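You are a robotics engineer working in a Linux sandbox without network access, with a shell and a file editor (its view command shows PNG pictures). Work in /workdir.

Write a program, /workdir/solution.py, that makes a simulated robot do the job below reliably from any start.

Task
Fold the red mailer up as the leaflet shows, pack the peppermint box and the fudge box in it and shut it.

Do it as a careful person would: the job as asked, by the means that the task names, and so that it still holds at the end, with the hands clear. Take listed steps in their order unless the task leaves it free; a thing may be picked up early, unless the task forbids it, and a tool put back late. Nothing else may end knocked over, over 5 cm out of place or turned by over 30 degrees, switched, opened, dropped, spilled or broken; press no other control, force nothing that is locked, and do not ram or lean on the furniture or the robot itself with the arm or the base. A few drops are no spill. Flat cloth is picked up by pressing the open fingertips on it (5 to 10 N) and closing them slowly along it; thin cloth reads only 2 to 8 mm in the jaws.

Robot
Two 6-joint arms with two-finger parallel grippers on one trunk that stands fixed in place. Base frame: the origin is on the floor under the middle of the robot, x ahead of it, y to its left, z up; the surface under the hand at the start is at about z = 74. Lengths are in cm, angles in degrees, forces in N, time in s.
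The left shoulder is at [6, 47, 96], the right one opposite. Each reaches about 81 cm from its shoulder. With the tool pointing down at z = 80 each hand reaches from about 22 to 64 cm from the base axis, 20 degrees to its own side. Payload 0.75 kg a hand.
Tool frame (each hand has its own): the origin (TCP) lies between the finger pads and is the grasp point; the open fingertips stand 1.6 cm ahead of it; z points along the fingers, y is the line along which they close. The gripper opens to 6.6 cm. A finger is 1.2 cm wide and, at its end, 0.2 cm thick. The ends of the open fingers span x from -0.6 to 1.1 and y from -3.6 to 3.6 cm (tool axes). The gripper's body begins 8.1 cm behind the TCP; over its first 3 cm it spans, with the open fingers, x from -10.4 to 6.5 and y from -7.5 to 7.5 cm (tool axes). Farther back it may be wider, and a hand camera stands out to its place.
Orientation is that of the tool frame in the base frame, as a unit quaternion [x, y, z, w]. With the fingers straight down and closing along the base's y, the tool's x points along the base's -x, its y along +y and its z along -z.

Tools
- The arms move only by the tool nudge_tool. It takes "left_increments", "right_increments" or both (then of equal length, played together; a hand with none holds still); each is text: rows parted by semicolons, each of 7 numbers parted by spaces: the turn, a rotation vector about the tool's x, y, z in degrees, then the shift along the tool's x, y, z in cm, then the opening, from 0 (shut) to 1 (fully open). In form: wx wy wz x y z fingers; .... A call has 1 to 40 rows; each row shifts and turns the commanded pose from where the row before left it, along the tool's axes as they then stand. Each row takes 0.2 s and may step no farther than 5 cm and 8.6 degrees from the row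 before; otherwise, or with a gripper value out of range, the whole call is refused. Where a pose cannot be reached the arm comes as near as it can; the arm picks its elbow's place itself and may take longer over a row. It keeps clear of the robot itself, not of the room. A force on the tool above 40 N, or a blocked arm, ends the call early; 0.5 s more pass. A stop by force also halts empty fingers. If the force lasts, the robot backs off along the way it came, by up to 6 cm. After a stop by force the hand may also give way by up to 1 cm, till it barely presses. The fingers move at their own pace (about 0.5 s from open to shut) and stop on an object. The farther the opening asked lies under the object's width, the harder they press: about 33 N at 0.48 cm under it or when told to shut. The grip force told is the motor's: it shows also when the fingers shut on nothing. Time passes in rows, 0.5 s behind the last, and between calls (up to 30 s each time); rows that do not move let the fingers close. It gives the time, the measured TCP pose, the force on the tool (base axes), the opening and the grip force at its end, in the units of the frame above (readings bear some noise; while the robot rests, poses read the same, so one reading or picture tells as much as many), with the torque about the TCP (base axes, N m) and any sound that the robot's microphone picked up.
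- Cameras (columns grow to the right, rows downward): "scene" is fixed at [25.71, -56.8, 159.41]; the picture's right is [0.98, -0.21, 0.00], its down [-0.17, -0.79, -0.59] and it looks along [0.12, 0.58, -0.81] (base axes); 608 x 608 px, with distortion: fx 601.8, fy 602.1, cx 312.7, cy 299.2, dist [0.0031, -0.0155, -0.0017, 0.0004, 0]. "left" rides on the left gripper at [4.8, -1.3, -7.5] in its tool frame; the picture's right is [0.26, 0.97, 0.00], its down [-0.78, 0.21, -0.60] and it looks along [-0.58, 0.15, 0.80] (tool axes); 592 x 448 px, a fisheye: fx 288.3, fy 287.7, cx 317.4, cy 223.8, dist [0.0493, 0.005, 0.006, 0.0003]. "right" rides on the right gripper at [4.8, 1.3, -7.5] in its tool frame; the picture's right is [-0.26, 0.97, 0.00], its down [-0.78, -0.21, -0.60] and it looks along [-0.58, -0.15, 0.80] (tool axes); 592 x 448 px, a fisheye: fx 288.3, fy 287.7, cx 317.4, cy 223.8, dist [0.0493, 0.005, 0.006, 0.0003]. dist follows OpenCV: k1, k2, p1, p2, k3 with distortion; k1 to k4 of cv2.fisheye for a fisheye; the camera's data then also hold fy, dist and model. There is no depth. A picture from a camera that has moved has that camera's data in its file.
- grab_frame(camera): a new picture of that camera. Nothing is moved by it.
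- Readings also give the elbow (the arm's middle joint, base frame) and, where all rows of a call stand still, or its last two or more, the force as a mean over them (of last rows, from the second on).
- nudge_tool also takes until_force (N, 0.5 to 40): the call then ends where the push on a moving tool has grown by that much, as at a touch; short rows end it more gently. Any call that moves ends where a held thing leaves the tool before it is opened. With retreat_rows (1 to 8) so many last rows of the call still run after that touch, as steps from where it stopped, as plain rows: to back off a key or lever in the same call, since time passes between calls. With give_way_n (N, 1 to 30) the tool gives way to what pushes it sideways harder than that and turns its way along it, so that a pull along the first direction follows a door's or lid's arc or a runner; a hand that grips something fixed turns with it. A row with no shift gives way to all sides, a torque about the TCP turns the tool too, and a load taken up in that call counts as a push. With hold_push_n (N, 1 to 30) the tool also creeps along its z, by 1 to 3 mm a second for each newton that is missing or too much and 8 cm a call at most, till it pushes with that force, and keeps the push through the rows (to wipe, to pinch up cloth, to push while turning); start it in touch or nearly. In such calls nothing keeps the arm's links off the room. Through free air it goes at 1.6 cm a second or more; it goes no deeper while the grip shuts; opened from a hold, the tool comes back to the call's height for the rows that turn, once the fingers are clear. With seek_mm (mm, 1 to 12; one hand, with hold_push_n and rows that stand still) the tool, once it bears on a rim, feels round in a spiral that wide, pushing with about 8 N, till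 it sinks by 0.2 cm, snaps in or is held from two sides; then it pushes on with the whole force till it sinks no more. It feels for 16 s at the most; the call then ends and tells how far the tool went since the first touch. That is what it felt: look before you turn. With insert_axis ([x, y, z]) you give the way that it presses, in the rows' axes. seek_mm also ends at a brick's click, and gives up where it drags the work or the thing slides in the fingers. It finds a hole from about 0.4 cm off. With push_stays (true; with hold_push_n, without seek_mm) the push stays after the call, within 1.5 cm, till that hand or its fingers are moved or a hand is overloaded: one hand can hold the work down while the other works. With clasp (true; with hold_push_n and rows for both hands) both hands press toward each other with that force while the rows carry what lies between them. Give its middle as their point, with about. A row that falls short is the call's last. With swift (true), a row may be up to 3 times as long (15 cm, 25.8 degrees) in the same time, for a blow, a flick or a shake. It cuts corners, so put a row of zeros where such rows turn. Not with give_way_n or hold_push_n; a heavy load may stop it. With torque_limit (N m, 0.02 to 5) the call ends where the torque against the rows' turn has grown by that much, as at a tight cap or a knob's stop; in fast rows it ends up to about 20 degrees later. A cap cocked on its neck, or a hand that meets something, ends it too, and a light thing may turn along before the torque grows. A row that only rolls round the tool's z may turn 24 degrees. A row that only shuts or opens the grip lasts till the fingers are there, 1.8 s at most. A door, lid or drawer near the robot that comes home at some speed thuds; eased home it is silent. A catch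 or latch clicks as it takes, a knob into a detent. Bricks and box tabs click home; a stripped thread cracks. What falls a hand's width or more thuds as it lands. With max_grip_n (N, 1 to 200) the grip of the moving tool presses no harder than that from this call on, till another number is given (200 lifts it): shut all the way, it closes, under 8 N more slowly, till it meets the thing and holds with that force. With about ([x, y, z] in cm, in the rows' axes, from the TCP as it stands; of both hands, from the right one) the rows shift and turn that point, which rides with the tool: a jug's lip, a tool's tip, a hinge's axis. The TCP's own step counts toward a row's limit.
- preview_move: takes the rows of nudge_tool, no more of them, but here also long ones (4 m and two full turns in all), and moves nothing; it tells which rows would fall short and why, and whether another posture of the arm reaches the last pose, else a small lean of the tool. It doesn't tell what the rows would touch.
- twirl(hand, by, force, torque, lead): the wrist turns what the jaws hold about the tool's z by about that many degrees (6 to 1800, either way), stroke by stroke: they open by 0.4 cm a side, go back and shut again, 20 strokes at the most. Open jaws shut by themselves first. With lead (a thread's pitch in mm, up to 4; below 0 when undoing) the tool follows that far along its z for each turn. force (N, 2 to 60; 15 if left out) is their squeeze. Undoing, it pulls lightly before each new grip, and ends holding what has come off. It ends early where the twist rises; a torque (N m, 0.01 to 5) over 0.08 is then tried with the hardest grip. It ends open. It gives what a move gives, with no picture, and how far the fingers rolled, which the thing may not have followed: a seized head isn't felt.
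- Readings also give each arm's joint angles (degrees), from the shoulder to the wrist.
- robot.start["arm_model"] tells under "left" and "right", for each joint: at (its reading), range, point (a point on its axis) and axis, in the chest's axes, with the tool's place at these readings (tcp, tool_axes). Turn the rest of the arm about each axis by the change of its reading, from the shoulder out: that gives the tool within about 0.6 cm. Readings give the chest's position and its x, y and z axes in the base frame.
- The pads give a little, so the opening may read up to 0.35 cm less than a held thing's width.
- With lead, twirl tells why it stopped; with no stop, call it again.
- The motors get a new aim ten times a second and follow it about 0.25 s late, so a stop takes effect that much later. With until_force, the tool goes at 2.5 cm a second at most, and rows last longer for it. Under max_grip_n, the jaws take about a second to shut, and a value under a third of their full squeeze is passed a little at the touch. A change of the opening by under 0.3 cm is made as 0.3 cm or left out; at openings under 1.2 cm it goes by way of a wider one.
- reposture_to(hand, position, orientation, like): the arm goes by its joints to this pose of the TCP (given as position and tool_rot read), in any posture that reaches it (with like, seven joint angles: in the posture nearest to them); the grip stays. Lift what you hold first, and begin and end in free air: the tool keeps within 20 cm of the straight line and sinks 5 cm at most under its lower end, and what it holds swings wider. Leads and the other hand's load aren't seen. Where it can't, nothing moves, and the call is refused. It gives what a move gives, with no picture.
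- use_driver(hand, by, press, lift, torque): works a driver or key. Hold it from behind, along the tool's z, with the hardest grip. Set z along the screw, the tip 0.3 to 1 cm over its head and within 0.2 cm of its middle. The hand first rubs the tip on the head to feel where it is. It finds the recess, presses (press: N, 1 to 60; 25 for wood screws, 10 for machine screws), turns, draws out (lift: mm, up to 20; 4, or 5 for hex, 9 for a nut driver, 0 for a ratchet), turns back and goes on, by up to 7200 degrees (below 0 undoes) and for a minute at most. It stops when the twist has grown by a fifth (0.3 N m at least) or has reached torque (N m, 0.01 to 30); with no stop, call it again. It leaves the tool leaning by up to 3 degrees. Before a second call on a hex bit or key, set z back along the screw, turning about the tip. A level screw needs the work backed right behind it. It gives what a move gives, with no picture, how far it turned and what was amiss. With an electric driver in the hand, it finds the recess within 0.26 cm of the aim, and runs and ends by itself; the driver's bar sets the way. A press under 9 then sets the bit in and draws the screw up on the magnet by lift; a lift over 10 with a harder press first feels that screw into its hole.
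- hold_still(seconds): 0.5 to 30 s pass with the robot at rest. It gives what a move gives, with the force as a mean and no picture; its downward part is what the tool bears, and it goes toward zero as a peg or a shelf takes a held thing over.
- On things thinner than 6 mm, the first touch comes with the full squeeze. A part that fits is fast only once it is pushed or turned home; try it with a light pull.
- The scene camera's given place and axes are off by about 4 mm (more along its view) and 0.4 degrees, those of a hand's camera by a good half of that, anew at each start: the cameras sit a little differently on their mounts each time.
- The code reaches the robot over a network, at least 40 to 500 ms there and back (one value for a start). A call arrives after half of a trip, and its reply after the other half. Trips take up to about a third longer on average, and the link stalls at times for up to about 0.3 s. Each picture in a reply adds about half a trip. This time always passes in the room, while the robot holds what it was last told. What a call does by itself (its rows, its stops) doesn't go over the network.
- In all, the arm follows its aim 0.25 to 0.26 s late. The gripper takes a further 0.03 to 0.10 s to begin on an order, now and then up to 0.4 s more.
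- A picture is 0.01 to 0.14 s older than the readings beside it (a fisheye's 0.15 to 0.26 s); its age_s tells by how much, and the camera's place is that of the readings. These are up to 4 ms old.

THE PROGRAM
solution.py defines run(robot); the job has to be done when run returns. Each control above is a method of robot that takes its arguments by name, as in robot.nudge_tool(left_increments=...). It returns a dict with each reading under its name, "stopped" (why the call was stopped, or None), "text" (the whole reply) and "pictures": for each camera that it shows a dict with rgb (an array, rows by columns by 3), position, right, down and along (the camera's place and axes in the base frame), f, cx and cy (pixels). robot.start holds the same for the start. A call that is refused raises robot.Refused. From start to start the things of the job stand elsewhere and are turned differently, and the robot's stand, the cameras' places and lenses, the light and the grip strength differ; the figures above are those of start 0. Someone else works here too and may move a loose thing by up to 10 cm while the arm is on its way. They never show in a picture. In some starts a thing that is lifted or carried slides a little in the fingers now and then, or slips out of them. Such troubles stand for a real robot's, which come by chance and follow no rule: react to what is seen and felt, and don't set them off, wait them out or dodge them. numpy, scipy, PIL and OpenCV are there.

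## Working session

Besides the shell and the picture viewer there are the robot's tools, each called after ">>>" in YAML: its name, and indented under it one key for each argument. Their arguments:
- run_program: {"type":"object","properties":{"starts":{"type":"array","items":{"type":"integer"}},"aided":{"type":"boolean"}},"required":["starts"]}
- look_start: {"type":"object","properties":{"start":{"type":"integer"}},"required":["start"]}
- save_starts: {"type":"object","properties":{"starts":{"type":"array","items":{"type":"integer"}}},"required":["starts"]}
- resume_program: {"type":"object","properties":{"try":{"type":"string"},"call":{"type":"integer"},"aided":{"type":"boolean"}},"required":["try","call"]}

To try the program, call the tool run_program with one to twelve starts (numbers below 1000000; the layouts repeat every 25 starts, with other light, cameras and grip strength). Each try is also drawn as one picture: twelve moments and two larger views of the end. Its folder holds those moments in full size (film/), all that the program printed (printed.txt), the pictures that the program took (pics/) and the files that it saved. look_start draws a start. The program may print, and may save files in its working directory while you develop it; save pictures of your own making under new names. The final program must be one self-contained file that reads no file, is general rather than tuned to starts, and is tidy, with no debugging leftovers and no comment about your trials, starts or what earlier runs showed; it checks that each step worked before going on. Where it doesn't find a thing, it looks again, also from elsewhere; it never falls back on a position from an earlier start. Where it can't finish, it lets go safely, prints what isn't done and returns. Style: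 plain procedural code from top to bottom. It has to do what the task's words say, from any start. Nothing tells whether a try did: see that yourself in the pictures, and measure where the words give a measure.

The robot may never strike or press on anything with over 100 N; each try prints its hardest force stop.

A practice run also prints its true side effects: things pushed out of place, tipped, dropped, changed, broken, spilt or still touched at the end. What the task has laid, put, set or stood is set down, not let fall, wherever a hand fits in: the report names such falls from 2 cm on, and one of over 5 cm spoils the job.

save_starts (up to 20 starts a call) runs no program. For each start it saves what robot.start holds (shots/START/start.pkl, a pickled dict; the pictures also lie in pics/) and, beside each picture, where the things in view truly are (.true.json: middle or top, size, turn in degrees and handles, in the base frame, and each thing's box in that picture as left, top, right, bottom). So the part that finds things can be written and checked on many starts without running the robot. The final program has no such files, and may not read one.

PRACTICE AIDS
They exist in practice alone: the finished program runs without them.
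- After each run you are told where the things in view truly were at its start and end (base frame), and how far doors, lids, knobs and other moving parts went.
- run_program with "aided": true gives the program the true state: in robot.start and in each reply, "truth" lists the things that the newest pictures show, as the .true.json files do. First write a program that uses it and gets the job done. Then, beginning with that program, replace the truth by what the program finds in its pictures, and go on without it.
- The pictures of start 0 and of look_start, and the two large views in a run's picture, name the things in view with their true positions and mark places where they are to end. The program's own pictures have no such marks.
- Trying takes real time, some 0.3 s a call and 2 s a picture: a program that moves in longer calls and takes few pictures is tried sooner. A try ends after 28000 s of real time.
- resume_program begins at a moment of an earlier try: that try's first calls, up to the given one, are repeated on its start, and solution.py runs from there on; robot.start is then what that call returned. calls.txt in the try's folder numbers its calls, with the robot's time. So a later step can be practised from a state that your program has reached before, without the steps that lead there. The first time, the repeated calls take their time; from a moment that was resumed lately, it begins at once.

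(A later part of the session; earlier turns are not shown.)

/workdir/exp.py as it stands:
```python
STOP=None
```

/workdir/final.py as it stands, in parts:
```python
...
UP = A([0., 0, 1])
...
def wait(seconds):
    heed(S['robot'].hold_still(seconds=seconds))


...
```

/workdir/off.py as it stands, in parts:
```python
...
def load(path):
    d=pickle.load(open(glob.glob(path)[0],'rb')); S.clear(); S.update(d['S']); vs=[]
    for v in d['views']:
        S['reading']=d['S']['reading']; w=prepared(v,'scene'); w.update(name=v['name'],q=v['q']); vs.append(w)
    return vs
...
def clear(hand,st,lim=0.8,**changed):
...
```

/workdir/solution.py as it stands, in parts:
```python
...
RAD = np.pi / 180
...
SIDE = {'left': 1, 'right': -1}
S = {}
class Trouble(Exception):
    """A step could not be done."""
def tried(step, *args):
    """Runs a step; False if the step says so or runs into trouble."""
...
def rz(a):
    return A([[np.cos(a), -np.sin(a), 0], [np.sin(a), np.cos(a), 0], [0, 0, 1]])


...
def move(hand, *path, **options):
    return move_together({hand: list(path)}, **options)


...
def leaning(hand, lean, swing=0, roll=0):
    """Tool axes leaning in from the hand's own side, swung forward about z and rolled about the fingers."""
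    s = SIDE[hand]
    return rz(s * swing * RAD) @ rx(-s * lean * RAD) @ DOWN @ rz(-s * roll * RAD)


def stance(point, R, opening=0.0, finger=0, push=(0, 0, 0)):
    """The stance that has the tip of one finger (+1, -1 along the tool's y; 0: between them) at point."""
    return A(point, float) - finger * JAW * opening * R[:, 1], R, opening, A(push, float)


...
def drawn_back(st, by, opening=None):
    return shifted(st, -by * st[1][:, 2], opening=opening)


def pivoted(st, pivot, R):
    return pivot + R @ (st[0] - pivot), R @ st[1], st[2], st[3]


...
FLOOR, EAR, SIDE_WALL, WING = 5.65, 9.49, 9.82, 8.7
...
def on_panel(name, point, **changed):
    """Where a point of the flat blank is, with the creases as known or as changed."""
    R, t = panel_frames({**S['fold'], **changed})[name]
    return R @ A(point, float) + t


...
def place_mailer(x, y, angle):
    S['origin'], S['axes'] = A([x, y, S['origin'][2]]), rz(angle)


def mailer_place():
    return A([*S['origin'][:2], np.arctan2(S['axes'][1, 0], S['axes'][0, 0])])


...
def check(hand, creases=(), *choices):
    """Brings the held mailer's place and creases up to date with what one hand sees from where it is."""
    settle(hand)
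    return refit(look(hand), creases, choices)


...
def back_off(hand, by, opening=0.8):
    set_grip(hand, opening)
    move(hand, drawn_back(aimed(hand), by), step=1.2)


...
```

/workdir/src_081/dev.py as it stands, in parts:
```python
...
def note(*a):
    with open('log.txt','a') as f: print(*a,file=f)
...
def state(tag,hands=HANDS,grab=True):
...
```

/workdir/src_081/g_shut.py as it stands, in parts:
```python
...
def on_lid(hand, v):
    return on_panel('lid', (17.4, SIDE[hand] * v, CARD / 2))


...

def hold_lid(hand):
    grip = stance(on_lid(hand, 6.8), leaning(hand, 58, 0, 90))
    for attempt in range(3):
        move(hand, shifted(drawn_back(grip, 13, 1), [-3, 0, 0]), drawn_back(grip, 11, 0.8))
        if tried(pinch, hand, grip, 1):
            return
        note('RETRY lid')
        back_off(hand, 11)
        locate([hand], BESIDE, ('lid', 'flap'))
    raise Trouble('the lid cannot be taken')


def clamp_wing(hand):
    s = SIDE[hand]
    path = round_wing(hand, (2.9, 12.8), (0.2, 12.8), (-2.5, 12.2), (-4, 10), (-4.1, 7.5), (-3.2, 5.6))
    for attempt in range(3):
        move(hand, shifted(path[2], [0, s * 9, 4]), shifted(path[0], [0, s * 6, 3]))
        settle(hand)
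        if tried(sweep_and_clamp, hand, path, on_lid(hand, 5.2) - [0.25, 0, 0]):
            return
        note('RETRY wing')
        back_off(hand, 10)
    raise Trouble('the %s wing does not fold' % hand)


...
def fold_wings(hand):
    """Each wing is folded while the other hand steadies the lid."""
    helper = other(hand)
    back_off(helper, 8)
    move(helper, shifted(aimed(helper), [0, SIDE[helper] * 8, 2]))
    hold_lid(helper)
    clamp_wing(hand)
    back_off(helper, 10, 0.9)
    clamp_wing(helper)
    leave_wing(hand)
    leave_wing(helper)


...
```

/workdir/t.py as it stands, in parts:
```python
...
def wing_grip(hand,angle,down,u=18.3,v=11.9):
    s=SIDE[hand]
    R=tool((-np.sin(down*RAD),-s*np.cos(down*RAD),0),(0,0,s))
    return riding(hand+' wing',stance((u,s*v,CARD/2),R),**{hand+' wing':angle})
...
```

View /workdir/runs/083_start113/film/07_1093s.png

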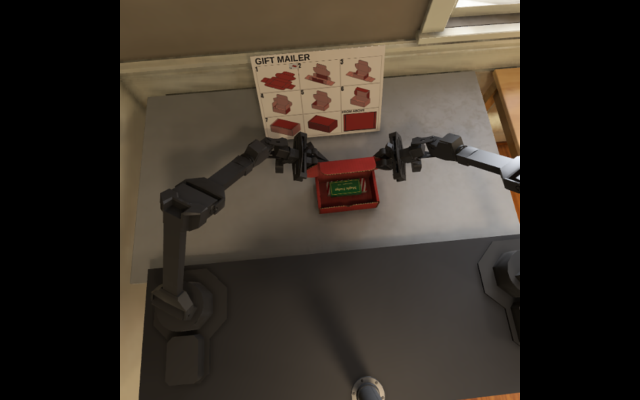

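```bash
cd /workdir && python3 - <<'E'
p='src/g_shut.py'; s=open(p).read()
s=s.replace('''def hold_lid(hand):
    grip = stance(on_lid(hand, 6.8), leaning(hand, 58, 0, 90))
''','''def hold_lid(hand):
    grip = stance(on_lid(hand, 6.4), leaning(hand, 58, 0, 90))
''')
s=s.replace('''def clamp_wing(hand):
''','''def wing_grip(hand, angle):
    grip = stance(on_lid(hand, 12.1), leaning(hand, 58, 0, 90))
    return pivoted(grip, on_lid(hand, WING), rz(SIDE[hand] * angle * RAD))


def bend_wing(hand):
    """Turns a flat wing forward in a pinch, which twists the lid far less in the other hand than a push would."""
    for attempt in range(3):
        move(hand, drawn_back(wing_grip(hand, 0), 8, 0.8))
        if tried(pinch, hand, wing_grip(hand, 0), 1):
            move(hand, *[wing_grip(hand, angle) for angle in range(5, 86, 5)], step=0.5)
            state('bent')
            move(hand, *[wing_grip(hand, angle) for angle in range(80, 49, -10)], step=0.5)
            back_off(hand, 6)
            state('left bent')
            return
        note('RETRY wing pinch')
        back_off(hand, 8)
        check(hand, ('lid',))
    raise Trouble('the %s wing cannot be taken' % hand)


def clamp_wing(hand):
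''')
s=s.replace('''        note('RETRY wing')
        back_off(hand, 10)
''','''        note('RETRY wing')
        back_off(hand, 10)
''')
s=s.replace('''    hold_lid(helper)
    clamp_wing(hand)
''','''    hold_lid(helper)
    bend_wing(hand)
    clamp_wing(hand)
''')
open(p,'w').write(s)
E
./mk.sh exp.py && python3 fake.py wings 2>&1 | tail -14; grep -n PACKING_PLACE src/e_sweets.py | head -2
cat > /tmp/w.py <<'E'
import sys; sys.path.insert(0,'/workdir')
from off import *
import solution as M
d=pickle.load(open('/workdir/runs/083_start113/ck_1058.6.pkl','rb')); S.update(d['S'])
print(mailer_place(),S['fold'])
for v,u in((6.8,17.4),(6.4,17.4),(6,17.4),(5.5,18.4)):
    st=stance(on_panel('lid',(u,-v,.15)),leaning('right',58,0,90),0.8); print(v,u,clear('right',st,lim=1.5))
for a in (0,20,40,60,75,85):
    st=wing_grip('left',a); print(a,clear('left',st,lim=2.5,**{'left wing':a}))
st=wing_grip('left',50); print(clear('left',drawn_back(st,0,0.8),lim=2,**{'left wing':50}))
E
python3 /tmp/w.py
```

```text
back    t= 385  l: lo[ 18 -50  21 -40] hi[ 55  22  96 109] jump4 plat4.4 r: lo[ 9 13 27 24] hi[34 63 89 92] jump4 plat3.4 apart 3.7 sweep_and_clamp
side1   t= 532  l: lo[ 30 -46  36 102] hi[ 33 -42  43 107] jump3 plat8.5 r: lo[  10  -26   25 -147] hi[ 40  72  58 157] jump5 plat6.5 apart 2.1 roll_side_again
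ear4    t= 575  l: lo[  8 -42  28  72] hi[ 36  61  54 102] jump5 plat4.7 r: lo[  12  -18   44 -126] hi[38 17 52 31] jump5 plat5.9 apart 4.0 back_off
side2   t= 722  l: lo[  12  -25   26 -146] hi[ 42  70  59 155] jump5 plat8.2 r: lo[  31  -18   37 -104] hi[  34  -17   44 -103] jump4 plat5.7 apart 2.1 roll_side_again
setout  t= 735  l: lo[-17   0  50  29] hi[13 18 69 35] jump1 plat10.9 r: lo[ -17  -18   45 -120] hi[38  0 69 29] jump5 plat5.9 apart 10.3 stand_by
pack1   t= 780  l: lo[-17 -29  30 -45] hi[ 53   8  69 102] jump5 plat10.8 r: lo[-17   0  50 -48] hi[26 85 69 29] jump4 plat10.9 apart 4.6 lay_in
pack2   t= 822  l: lo[-17   0  50 -48] hi[26 85 69 29] jump4 plat10.9 r: lo[-17 -25  31 -88] hi[51  8 69 51] jump5 plat10.5 apart 4.8 set_grip
flap    t= 889  l: lo[ -16    1   28 -107] hi[ 45 150  84 126] jump5 plat4.5 r: lo[-15 -52  39 -82] hi[34 -2 68 24] jump4 plat3.2 apart 3.4 push_front_wall
TROUBLE wings the left arm cannot take the posture needed
wings   t= 915  l: lo[ 14  71  53 -37] hi[ 33 127  60  59] jump5 plat12.8 r: lo[ 10 -52  39 -83] hi[37 79 59 64] jump4 plat3.2 apart 17.2 set_grip
     ('right', 'set_grip') 0.3 [-1.2 -9.5  4. ] F 0.3(f-1 d4.5); q[62, 34, 102, -52, 39, -78]
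shut    t=1154  l: lo[ -1 -97  18 -82] hi[46 88 87 56] jump5 plat2.1 r: lo[-17   0  49 -51] hi[36 88 69 58] jump5 plat10.8 apart 13.0 press_lid
posture [ 43.  21. 124. 176.  23.   3.]

4:PACKING_PLACE = A([39.5, 0, 0])
207:    fetch(other(hand), BESIDE, PACKING_PLACE, 2)
[39.94 -0.44 -0.06] {'floor': 0, 'front': 90, 'back': np.float64(88.40573504914688), 'lid': np.float64(2.24625678629552), 'flap': np.float64(62.777627525471786), 'left front ear': 90, 'left back ear': 90, 'left wing': 0, 'left outer': 90, 'left top': 88, 'left inner': 92, 'right front ear': 90, 'right back ear': 90, 'right wing': 0, 'right outer': 90, 'right top': 88, 'right inner': 92}
6.8 17.4 q[29, 34, 99, 84, 46, 59]
6.4 17.4 rw 1.5(rail d9.7); q[29, 34, 98, 84, 46, 60]
6 17.4 rw 1.1(rail d9.7); q[30, 34, 98, 84, 45, 60]
5.5 18.4 T 1.0(f-1 d5.8); rw 1.2(rail d9.7); q[30, 33, 97, 82, 45, 63]
0 lw -0.1(f+1 d3.2); q[23, 36, 95, 75, 56, 60]
20 lw -0.1(f+1 d3.2); q[28, 27, 112, 100, 38, 50]
40 lw -0.1(f+1 d3.2); q[38, 22, 121, 147, 24, 22]
60 lw -0.1(f+1 d3.2); q[51, 23, 121, -143, 25, -25]
75 lw -0.1(f+1 d3.2); q[59, 26, 114, -106, 35, -47]
85 lw -0.1(f+1 d3.2); q[62, 29, 107, -90, 43, -54]
q[45, 22, 122, -177, 22, -2] BAD
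```

```bash
cd /workdir && cat > /tmp/w.py <<'E'
import sys; sys.path.insert(0,'/workdir')
from off import *
import solution as M
d=pickle.load(open('/workdir/runs/083_start113/ck_1058.6.pkl','rb')); S.update(d['S'])
def wg(hand,angle,lean,u=18,v=12.1):
    grip=stance(on_panel('lid',(u,SIDE[hand]*v,.15)),leaning(hand,lean,0,90))
    return pivoted(grip,on_panel('lid',(u,SIDE[hand]*WING,.15)),rz(SIDE[hand]*angle*RAD))
for place in ([39.5,0,0],[42,2,5*RAD],[38,-2,-5*RAD]):
  place_mailer(*place)
  for lean in (20,28,35):
    print(place,lean)
    for a in (0,40,60,85):
        st=wg('left',a,lean); print('  ',a,clear('left',st,lim=2.5,**{'left wing':a}))
    print('   back',clear('left',drawn_back(wg('left',50,lean),6,0.8),lim=2,**{'left wing':50}))
    print('   appr',clear('left',drawn_back(wg('left',0,lean),8,0.8),lim=2))
E
python3 /tmp/w.py
```

```text
[39.5, 0, 0] 20
   0 lw -0.1(f+1 d3.0); q[35, 31, 83, 20, 56, 115]
   40 T 1.3(f+1 d6.2); lw -0.1(f+1 d3.0); q[43, 24, 94, 4, 42, 171] BAD
   60 T 0.1(f+1 d6.2); lw -0.1(f+1 d3.0); q[48, 25, 93, -9, 43, -157]
   85 T -0.1(f+1 d7.5); lw -0.1(f+1 d3.0); q[53, 29, 86, -18, 53, -123]
   back q[46, 16, 95, -3, 49, -173] BAD
   appr q[32, 23, 80, 18, 67, 116]
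[39.5, 0, 0] 28
   0 lw -0.1(f+1 d3.0); q[32, 29, 88, 31, 51, 105]
   40 T 2.2(f+1 d6.0); lw -0.1(f+1 d3.0); q[42, 21, 102, 7, 29, 167]
   60 T 1.0(f+1 d6.5); lw -0.1(f+1 d3.0); q[49, 22, 101, -17, 32, -149]
   85 T -0.1(f+1 d7.2); lw -0.1(f+1 d3.0); q[55, 27, 92, -30, 46, -112]
   back q[46, 11, 105, -5, 36, -171] BAD
   appr q[28, 20, 88, 28, 61, 106]
[39.5, 0, 0] 35
   0 lw -0.1(f+1 d3.0); q[30, 28, 93, 42, 48, 94]
   40 lw -0.1(f+1 d3.0); q[42, 19, 109, 15, 18, 159]
   60 T 1.7(f+1 d6.2); lw -0.1(f+1 d3.0); q[50, 20, 107, -31, 23, -135]
   85 T 0.2(f+1 d7.0); lw -0.1(f+1 d3.0); q[57, 26, 97, -42, 43, -99]
   back q[47, 8, 114, -9, 24, -166]
   appr q[25, 19, 94, 38, 57, 96]
[42, 2, 0.08726646259971647] 20
   0 lw -0.1(f+1 d3.0); q[32, 29, 85, 20, 55, 117]
   40 T 1.3(f+1 d6.2); lw -0.1(f+1 d3.0); q[40, 23, 95, 2, 41, 174] BAD
   60 T 0.1(f+1 d6.2); lw -0.1(f+1 d3.0); q[45, 24, 94, -10, 43, -154]
   85 T -0.1(f+1 d7.5); lw -0.1(f+1 d3.0); q[50, 29, 86, -19, 53, -120]
   back q[43, 15, 96, -4, 49, -170]
   appr q[29, 22, 83, 18, 65, 118]
[42, 2, 0.08726646259971647] 28
   0 lw -0.1(f+1 d3.0); q[29, 28, 91, 31, 49, 106]
   40 T 2.2(f+1 d6.0); lw -0.1(f+1 d3.0); q[40, 20, 103, 5, 29, 171] BAD
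   60 T 1.0(f+1 d6.5); lw -0.1(f+1 d3.0); q[46, 21, 102, -19, 32, -145]
   85 T -0.1(f+1 d7.2); lw -0.1(f+1 d3.0); q[53, 27, 92, -30, 47, -109]
   back q[44, 11, 106, -7, 36, -166]
   appr q[25, 19, 91, 28, 59, 108]
[42, 2, 0.08726646259971647] 35
   0 lw -0.1(f+1 d3.0); q[27, 27, 95, 42, 46, 95]
   40 lw -0.1(f+1 d3.0); q[40, 18, 110, 10, 17, 166]
   60 T 1.7(f+1 d6.2); lw -0.1(f+1 d3.0); q[48, 19, 108, -34, 23, -130]
   85 T 0.2(f+1 d7.0); lw -0.1(f+1 d3.0); q[55, 26, 97, -43, 44, -97]
   back q[45, 8, 114, -13, 24, -160]
   appr q[22, 17, 96, 38, 56, 97]
[38, -2, -0.08726646259971647] 20
   0 lw -0.1(f+1 d3.0); q[37, 34, 78, 20, 59, 114]
   40 T 1.3(f+1 d6.2); lw -0.1(f+1 d3.0); q[45, 26, 90, 5, 44, 167]
   60 T 0.1(f+1 d6.2); lw -0.1(f+1 d3.0); q[49, 27, 90, -7, 44, -161]
   85 T -0.1(f+1 d7.5); lw -0.1(f+1 d3.0); q[54, 31, 83, -17, 53, -127]
   back q[47, 18, 92, -1, 50, -177] BAD
   appr q[35, 27, 75, 19, 70, 114]
[38, -2, -0.08726646259971647] 28
   0 lw -0.1(f+1 d3.0); q[35, 32, 83, 30, 54, 104]
   40 T 2.2(f+1 d6.0); lw -0.1(f+1 d3.0); q[44, 23, 99, 10, 31, 162]
   60 T 1.0(f+1 d6.5); lw -0.1(f+1 d3.0); q[50, 23, 98, -14, 32, -155]
   85 T -0.1(f+1 d7.2); lw -0.1(f+1 d3.0); q[57, 28, 90, -29, 46, -116]
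   back q[47, 13, 102, -2, 36, -176] BAD
   appr q[31, 24, 82, 28, 64, 105]
[38, -2, -0.08726646259971647] 35
   0 lw -0.1(f+1 d3.0); q[32, 31, 87, 41, 52, 94]
   40 lw -0.1(f+1 d3.0); q[43, 21, 105, 19, 20, 152]
   60 T 1.7(f+1 d6.2); lw -0.1(f+1 d3.0); q[51, 21, 105, -25, 22, -143]
   85 T 0.2(f+1 d7.0); lw -0.1(f+1 d3.0); q[59, 27, 95, -41, 41, -104]
   back q[48, 10, 111, -4, 24, -175] BAD
   appr q[27, 23, 88, 38, 61, 96]
```

```bash
cd /workdir && cat > /tmp/w.py <<'E'
import sys; sys.path.insert(0,'/workdir')
from off import *
import solution as M
d=pickle.load(open('/workdir/runs/083_start113/ck_1058.6.pkl','rb')); S.update(d['S'])
def wg(hand,angle,lean,u=18.3,v=12.2):
    grip=stance(on_panel('lid',(u,SIDE[hand]*v,.15)),leaning(hand,lean,0,-90))
    return pivoted(grip,on_panel('lid',(u,SIDE[hand]*WING,.15)),rz(SIDE[hand]*angle*RAD))
for place in ([39.5,0,0],[42,2.4,5*RAD],[37.9,-2.4,-5*RAD]):
  place_mailer(*place)
  for lean in (33,38):
    print(place,lean)
    for a in (0,30,45,60,80):
        st=wg('left',a,lean); print('  ',a,clear('left',st,lim=2.5,**{'left wing':a}))
    print('   back',clear('left',drawn_back(wg('left',45,lean),0,0.6),lim=2,**{'left wing':45}))
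    print('   back',clear('left',drawn_back(wg('left',45,lean),6,0.6),lim=2,**{'left wing':45}))
    print('   appr',clear('left',drawn_back(wg('left',0,lean),8,0.8),lim=2))
print(np.round(S['arm']['left']['aim']/RAD))
E
python3 /tmp/w.py
```

```text
[39.5, 0, 0] 33
   0 lw -0.1(f+1 d2.8); q[30, 28, 91, 38, 49, -82]
   30 lw -0.1(f+1 d2.8); q[38, 20, 105, 27, 26, -43]
   45 T 2.5(f-1 d5.8); lw -0.1(f+1 d2.8); q[44, 19, 107, 1, 21, -2]
   60 T 1.5(f-1 d6.0); lw -0.1(f+1 d2.8); q[50, 20, 106, -25, 25, 40]
   80 T 0.3(f-1 d6.8); lw -0.1(f+1 d2.8); q[56, 24, 98, -38, 40, 71]
   back lw 1.8(f-1 d3.0); q[44, 19, 107, 1, 21, -2]
   back q[44, 8, 111, 1, 27, -2]
   appr q[25, 19, 92, 35, 59, -81]
[39.5, 0, 0] 38
   0 lw -0.1(f+1 d2.8); q[29, 28, 94, 47, 48, -90]
   30 lw -0.1(f+1 d2.8); q[38, 19, 109, 42, 21, -58]
   45 lw -0.1(f+1 d2.8); q[44, 18, 112, 3, 13, -4]
   60 T 2.1(f-1 d6.0); lw -0.1(f+1 d2.8); q[50, 19, 110, -40, 20, 55]
   80 T 0.9(f-1 d6.8); lw -0.1(f+1 d2.8); q[57, 24, 101, -48, 37, 82]
   back lw 1.8(f-1 d3.0); q[44, 18, 112, 3, 13, -4]
   back q[44, 7, 117, 2, 18, -3]
   appr q[23, 19, 96, 43, 57, -88]
[42, 2.4, 0.08726646259971647] 33
   0 lw -0.1(f+1 d2.8); q[27, 26, 94, 39, 47, -82]
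   30 lw -0.1(f+1 d2.8); q[35, 19, 107, 26, 25, -40]
   45 T 2.5(f-1 d5.8); lw -0.1(f+1 d2.8); q[41, 18, 109, -2, 20, 3]
   60 T 1.5(f-1 d6.0); lw -0.1(f+1 d2.8); q[47, 19, 107, -28, 26, 44]
   80 T 0.3(f-1 d6.8); lw -0.1(f+1 d2.8); q[53, 24, 99, -38, 40, 74]
   back lw 1.8(f-1 d3.0); q[41, 18, 109, -2, 20, 3]
   back q[41, 7, 113, -2, 27, 2]
   appr q[22, 17, 95, 35, 57, -80]
[42, 2.4, 0.08726646259971647] 38
   0 lw -0.1(f+1 d2.8); q[25, 26, 97, 47, 46, -90]
   30 lw -0.1(f+1 d2.8); q[35, 18, 111, 41, 19, -56]
   45 lw -0.1(f+1 d2.8); q[41, 17, 113, -4, 12, 4]
   60 T 2.1(f-1 d6.0); lw -0.1(f+1 d2.8); q[48, 18, 111, -43, 20, 59]
   80 T 0.9(f-1 d6.8); lw -0.1(f+1 d2.8); q[54, 23, 102, -49, 38, 85]
   back lw 1.8(f-1 d3.0); q[41, 17, 113, -4, 12, 4]
   back q[41, 5, 119, -3, 18, 4]
   appr q[19, 17, 99, 43, 55, -88]
[37.9, -2.4, -0.08726646259971647] 33
   0 lw -0.1(f+1 d2.8); q[33, 31, 86, 37, 52, -82]
   30 lw -0.1(f+1 d2.8); q[41, 23, 101, 28, 29, -46]
   45 T 2.5(f-1 d5.8); lw -0.1(f+1 d2.8); q[46, 21, 103, 6, 23, -9]
   60 T 1.5(f-1 d6.0); lw -0.1(f+1 d2.8); q[51, 22, 102, -21, 26, 33]
   80 T 0.3(f-1 d6.8); lw -0.1(f+1 d2.8); q[58, 26, 95, -36, 39, 67]
   back lw 1.8(f-1 d3.0); q[46, 21, 103, 6, 23, -9]
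   back q[46, 11, 108, 5, 28, -8]
   appr q[28, 23, 86, 35, 62, -81]
[37.9, -2.4, -0.08726646259971647] 38
   0 lw -0.1(f+1 d2.8); q[32, 31, 88, 45, 51, -90]
   30 lw -0.1(f+1 d2.8); q[40, 22, 105, 41, 24, -59]
   45 lw -0.1(f+1 d2.8); q[46, 20, 108, 10, 15, -13]
   60 T 2.1(f-1 d6.0); lw -0.1(f+1 d2.8); q[52, 21, 107, -34, 19, 46]
   80 T 0.9(f-1 d6.8); lw -0.1(f+1 d2.8); q[59, 25, 99, -47, 36, 78]
   back lw 1.8(f-1 d3.0); q[46, 20, 108, 10, 15, -13]
   back q[45, 9, 114, 9, 20, -12]
   appr q[26, 23, 90, 42, 60, -88]
[ 26.  15. 134. 133.  58. -45.]
```

```bash
cd /workdir && python3 - <<'E'
p='src/g_shut.py'; s=open(p).read()
a=s.index('def wing_grip'); b=s.index('def clamp_wing')
s=s[:a]+'''def wing_grip(hand, angle):
    """The stance that pinches a wing of the upright lid from above and beside."""
    grip = stance(on_lid(hand, 12.2) + 0.9 * UP, leaning(hand, 35, 0, -90))
    return pivoted(grip, on_lid(hand, WING), rz(SIDE[hand] * angle * RAD))


def bend_wing(hand):
    """Turns a flat wing forward in a pinch, which twists the lid far less in the other hand than a push would."""
    for attempt in range(3):
        move(hand, drawn_back(wing_grip(hand, 0), 8, 0.8))
        if tried(pinch, hand, wing_grip(hand, 0), 1):
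            move(hand, *[wing_grip(hand, angle) for angle in range(4, 77, 4)], step=0.5)
            state('bent')
            wait(3)
            move(hand, *[wing_grip(hand, angle) for angle in range(70, 44, -5)], step=0.5)
            back_off(hand, 8, 0.6)
            state('left bent')
            return
        note('RETRY wing pinch')
        back_off(hand, 8)
        check(hand, ('lid',))
    raise Trouble('the %s wing cannot be taken' % hand)


'''+s[b:]
open(p,'w').write(s)
E
./mk.sh exp.py && python3 fake.py wings audit 2>&1 | sed -n '/^flap/,$p' | cut -c1-200; for r in runs/083_* runs/081_*; do echo $r $(grep "== flap done" $r/log.txt | cut -c1-40); done
```

```text
flap    t= 889  l: lo[ -16    1   28 -107] hi[ 45 150  84 126] jump5 plat4.5 r: lo[-15 -52  39 -82] hi[34 -2 68 24] jump4 plat3.2 apart 3.4 push_front_wall
     r pinch:704<take_wall:792 -0.1 [-1.2 -9.5  4. ] F 0.4(f+1 d4.8); rfe -0.1(f+1 d3.8); rbe 1.3(f+1 d0.0); ro -0.1(f+1 d4.0); rt -0.1(f-1 d4.
     l push_front_wall:1520<fold_flap:1550 0.4 [-10.5   3.5   4.5] F 0.4(f-1 d3.2)
     l push_front_wall:1524<fold_flap:1550 0.4 [-10.5   3.5   4.5] F 0.4(f-1 d3.2)
     l pinch:704<overfold_flap:1537 -0.1 [ 7.1  6.4 20.5] T -0.1(f+1 d2.0)
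wings   t= 977  l: lo[  5 -40  18 -85] hi[ 41 125  63  70] jump5 plat12.6 r: lo[ 10 -52  39 -83] hi[41 81 63 65] jump4 plat3.2 apart 10.2 leave_wing
     ('right', 'set_grip') 0.3 [-1.2 -9.5  4. ] F 0.3(f-1 d4.5); q[62, 34, 102, -52, 39, -78]
     ('left', 'sweep_and_clamp') -0.1 [ 6.2  5.2 11.9] L -0.1(f-1 d5.8); T 0.7(f-1 d5.8); lw -0.1(f-1 d9.2); q[31, 37, 92, 79, 48, 64]
     ('right', 'sweep_and_clamp') -0.1 [ 6.2 -5.2 11.9] L -0.1(f+1 d5.8); T 0.7(f+1 d5.8); rw -0.1(f+1 d9.2); q[31, 37, 92, 79, 48, 64]
     ('left', 'leave_wing') 0.7 [ 6.6  5.5 11.9] L 0.7(f-1 d5.8); lw 0.7(f-1 d6.2); q[30, 38, 91, 79, 48, 64]
     ('right', 'leave_wing') 0.7 [ 6.6 -5.5 11.9] L 0.7(f+1 d5.8); rw 0.7(f+1 d6.2); q[30, 38, 91, 79, 48, 64]
     r pinch:704<hold_lid:1577 -0.1 [ 6.5 -6.4 11.9] L -0.1(f+1 d4.0); T 1.6(f+1 d5.2); rw -0.1(f+1 d8.0)
     l pinch:704<bend_wing:1595 -0.1 [ 6.5 12.2 12.8] lw -0.1(f+1 d2.8)
shut    t=1216  l: lo[ -1 -97  18 -82] hi[46 88 87 56] jump5 plat2.1 r: lo[-17   0  49 -51] hi[26 88 69 53] jump5 plat10.8 apart 13.0 press_lid
     l take_wall:791<fetch:813 0.9 [-3.6 12.3  9.5] T 0.9(rail d9.7)
     l pinch:704<take_wall:792 -0.1 [-1.2  9.5  4. ] F 0.3(f+1 d4.5); lfe -0.1(f+1 d3.8); lbe 1.1(f+1 d0.0); lw 1.0(cam d9.0); lo -0.1(f-1 d4.0
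     l locate:680<fetch:810 1.2 [-3.9 12.3 10. ] T 1.2(rail d9.7); lw 1.4(f+1 d4.8)
     l tuck_in:1662<shut:1705 -0.1 [-1.5  1.5 12.7] L 0.5(f+1 d4.2); T -0.1(f-1 d4.8)
     l lift_off:743<tuck_in:1678 -0.1 [-5.1  1.5  9.4] L 1.1(f+1 d7.8); T -0.1(f+1 d7.8)
     l shut:1707 -0.1 [-4.9  5.  15.7] T -0.1(f+1 d0.2)
     l press_lid:1685<shut:1705 0.8 [-3.5 -0.   9.1] L 0.7(f+1 d0.0); T 1.3(f+1 d0.0)
     l lift_off:743<press_lid:1689 1.6 [-3.5 -0.   9.9] L 1.5(f+1 d0.0)

runs/083_start112 == flap done, call 554, t=1206 M(0.2,-0.
runs/083_start113 == flap done, call 525, t=1059 M(-0.7,-0
runs/083_start115 == flap done, call 565, t=1083 M(-0.5,0.
runs/083_start117 == flap done, call 503, t=973 M(0.2,-0.4
runs/081_start104 == flap done, call 555, t=1046 M(-0.2,-0
runs/081_start109 == flap done, call 595, t=1170 M(-0.2,0.
runs/081_start20 == flap done, call 526, t=1024 M(-0.2,-0
runs/081_start24 == flap done, call 538, t=1104 M(-0.1,-0
runs/081_start7 == flap done, call 544, t=1145 M(0.1,-0.
runs/081_start8 == flap done, call 546, t=1192 M(-0.6,-0
```

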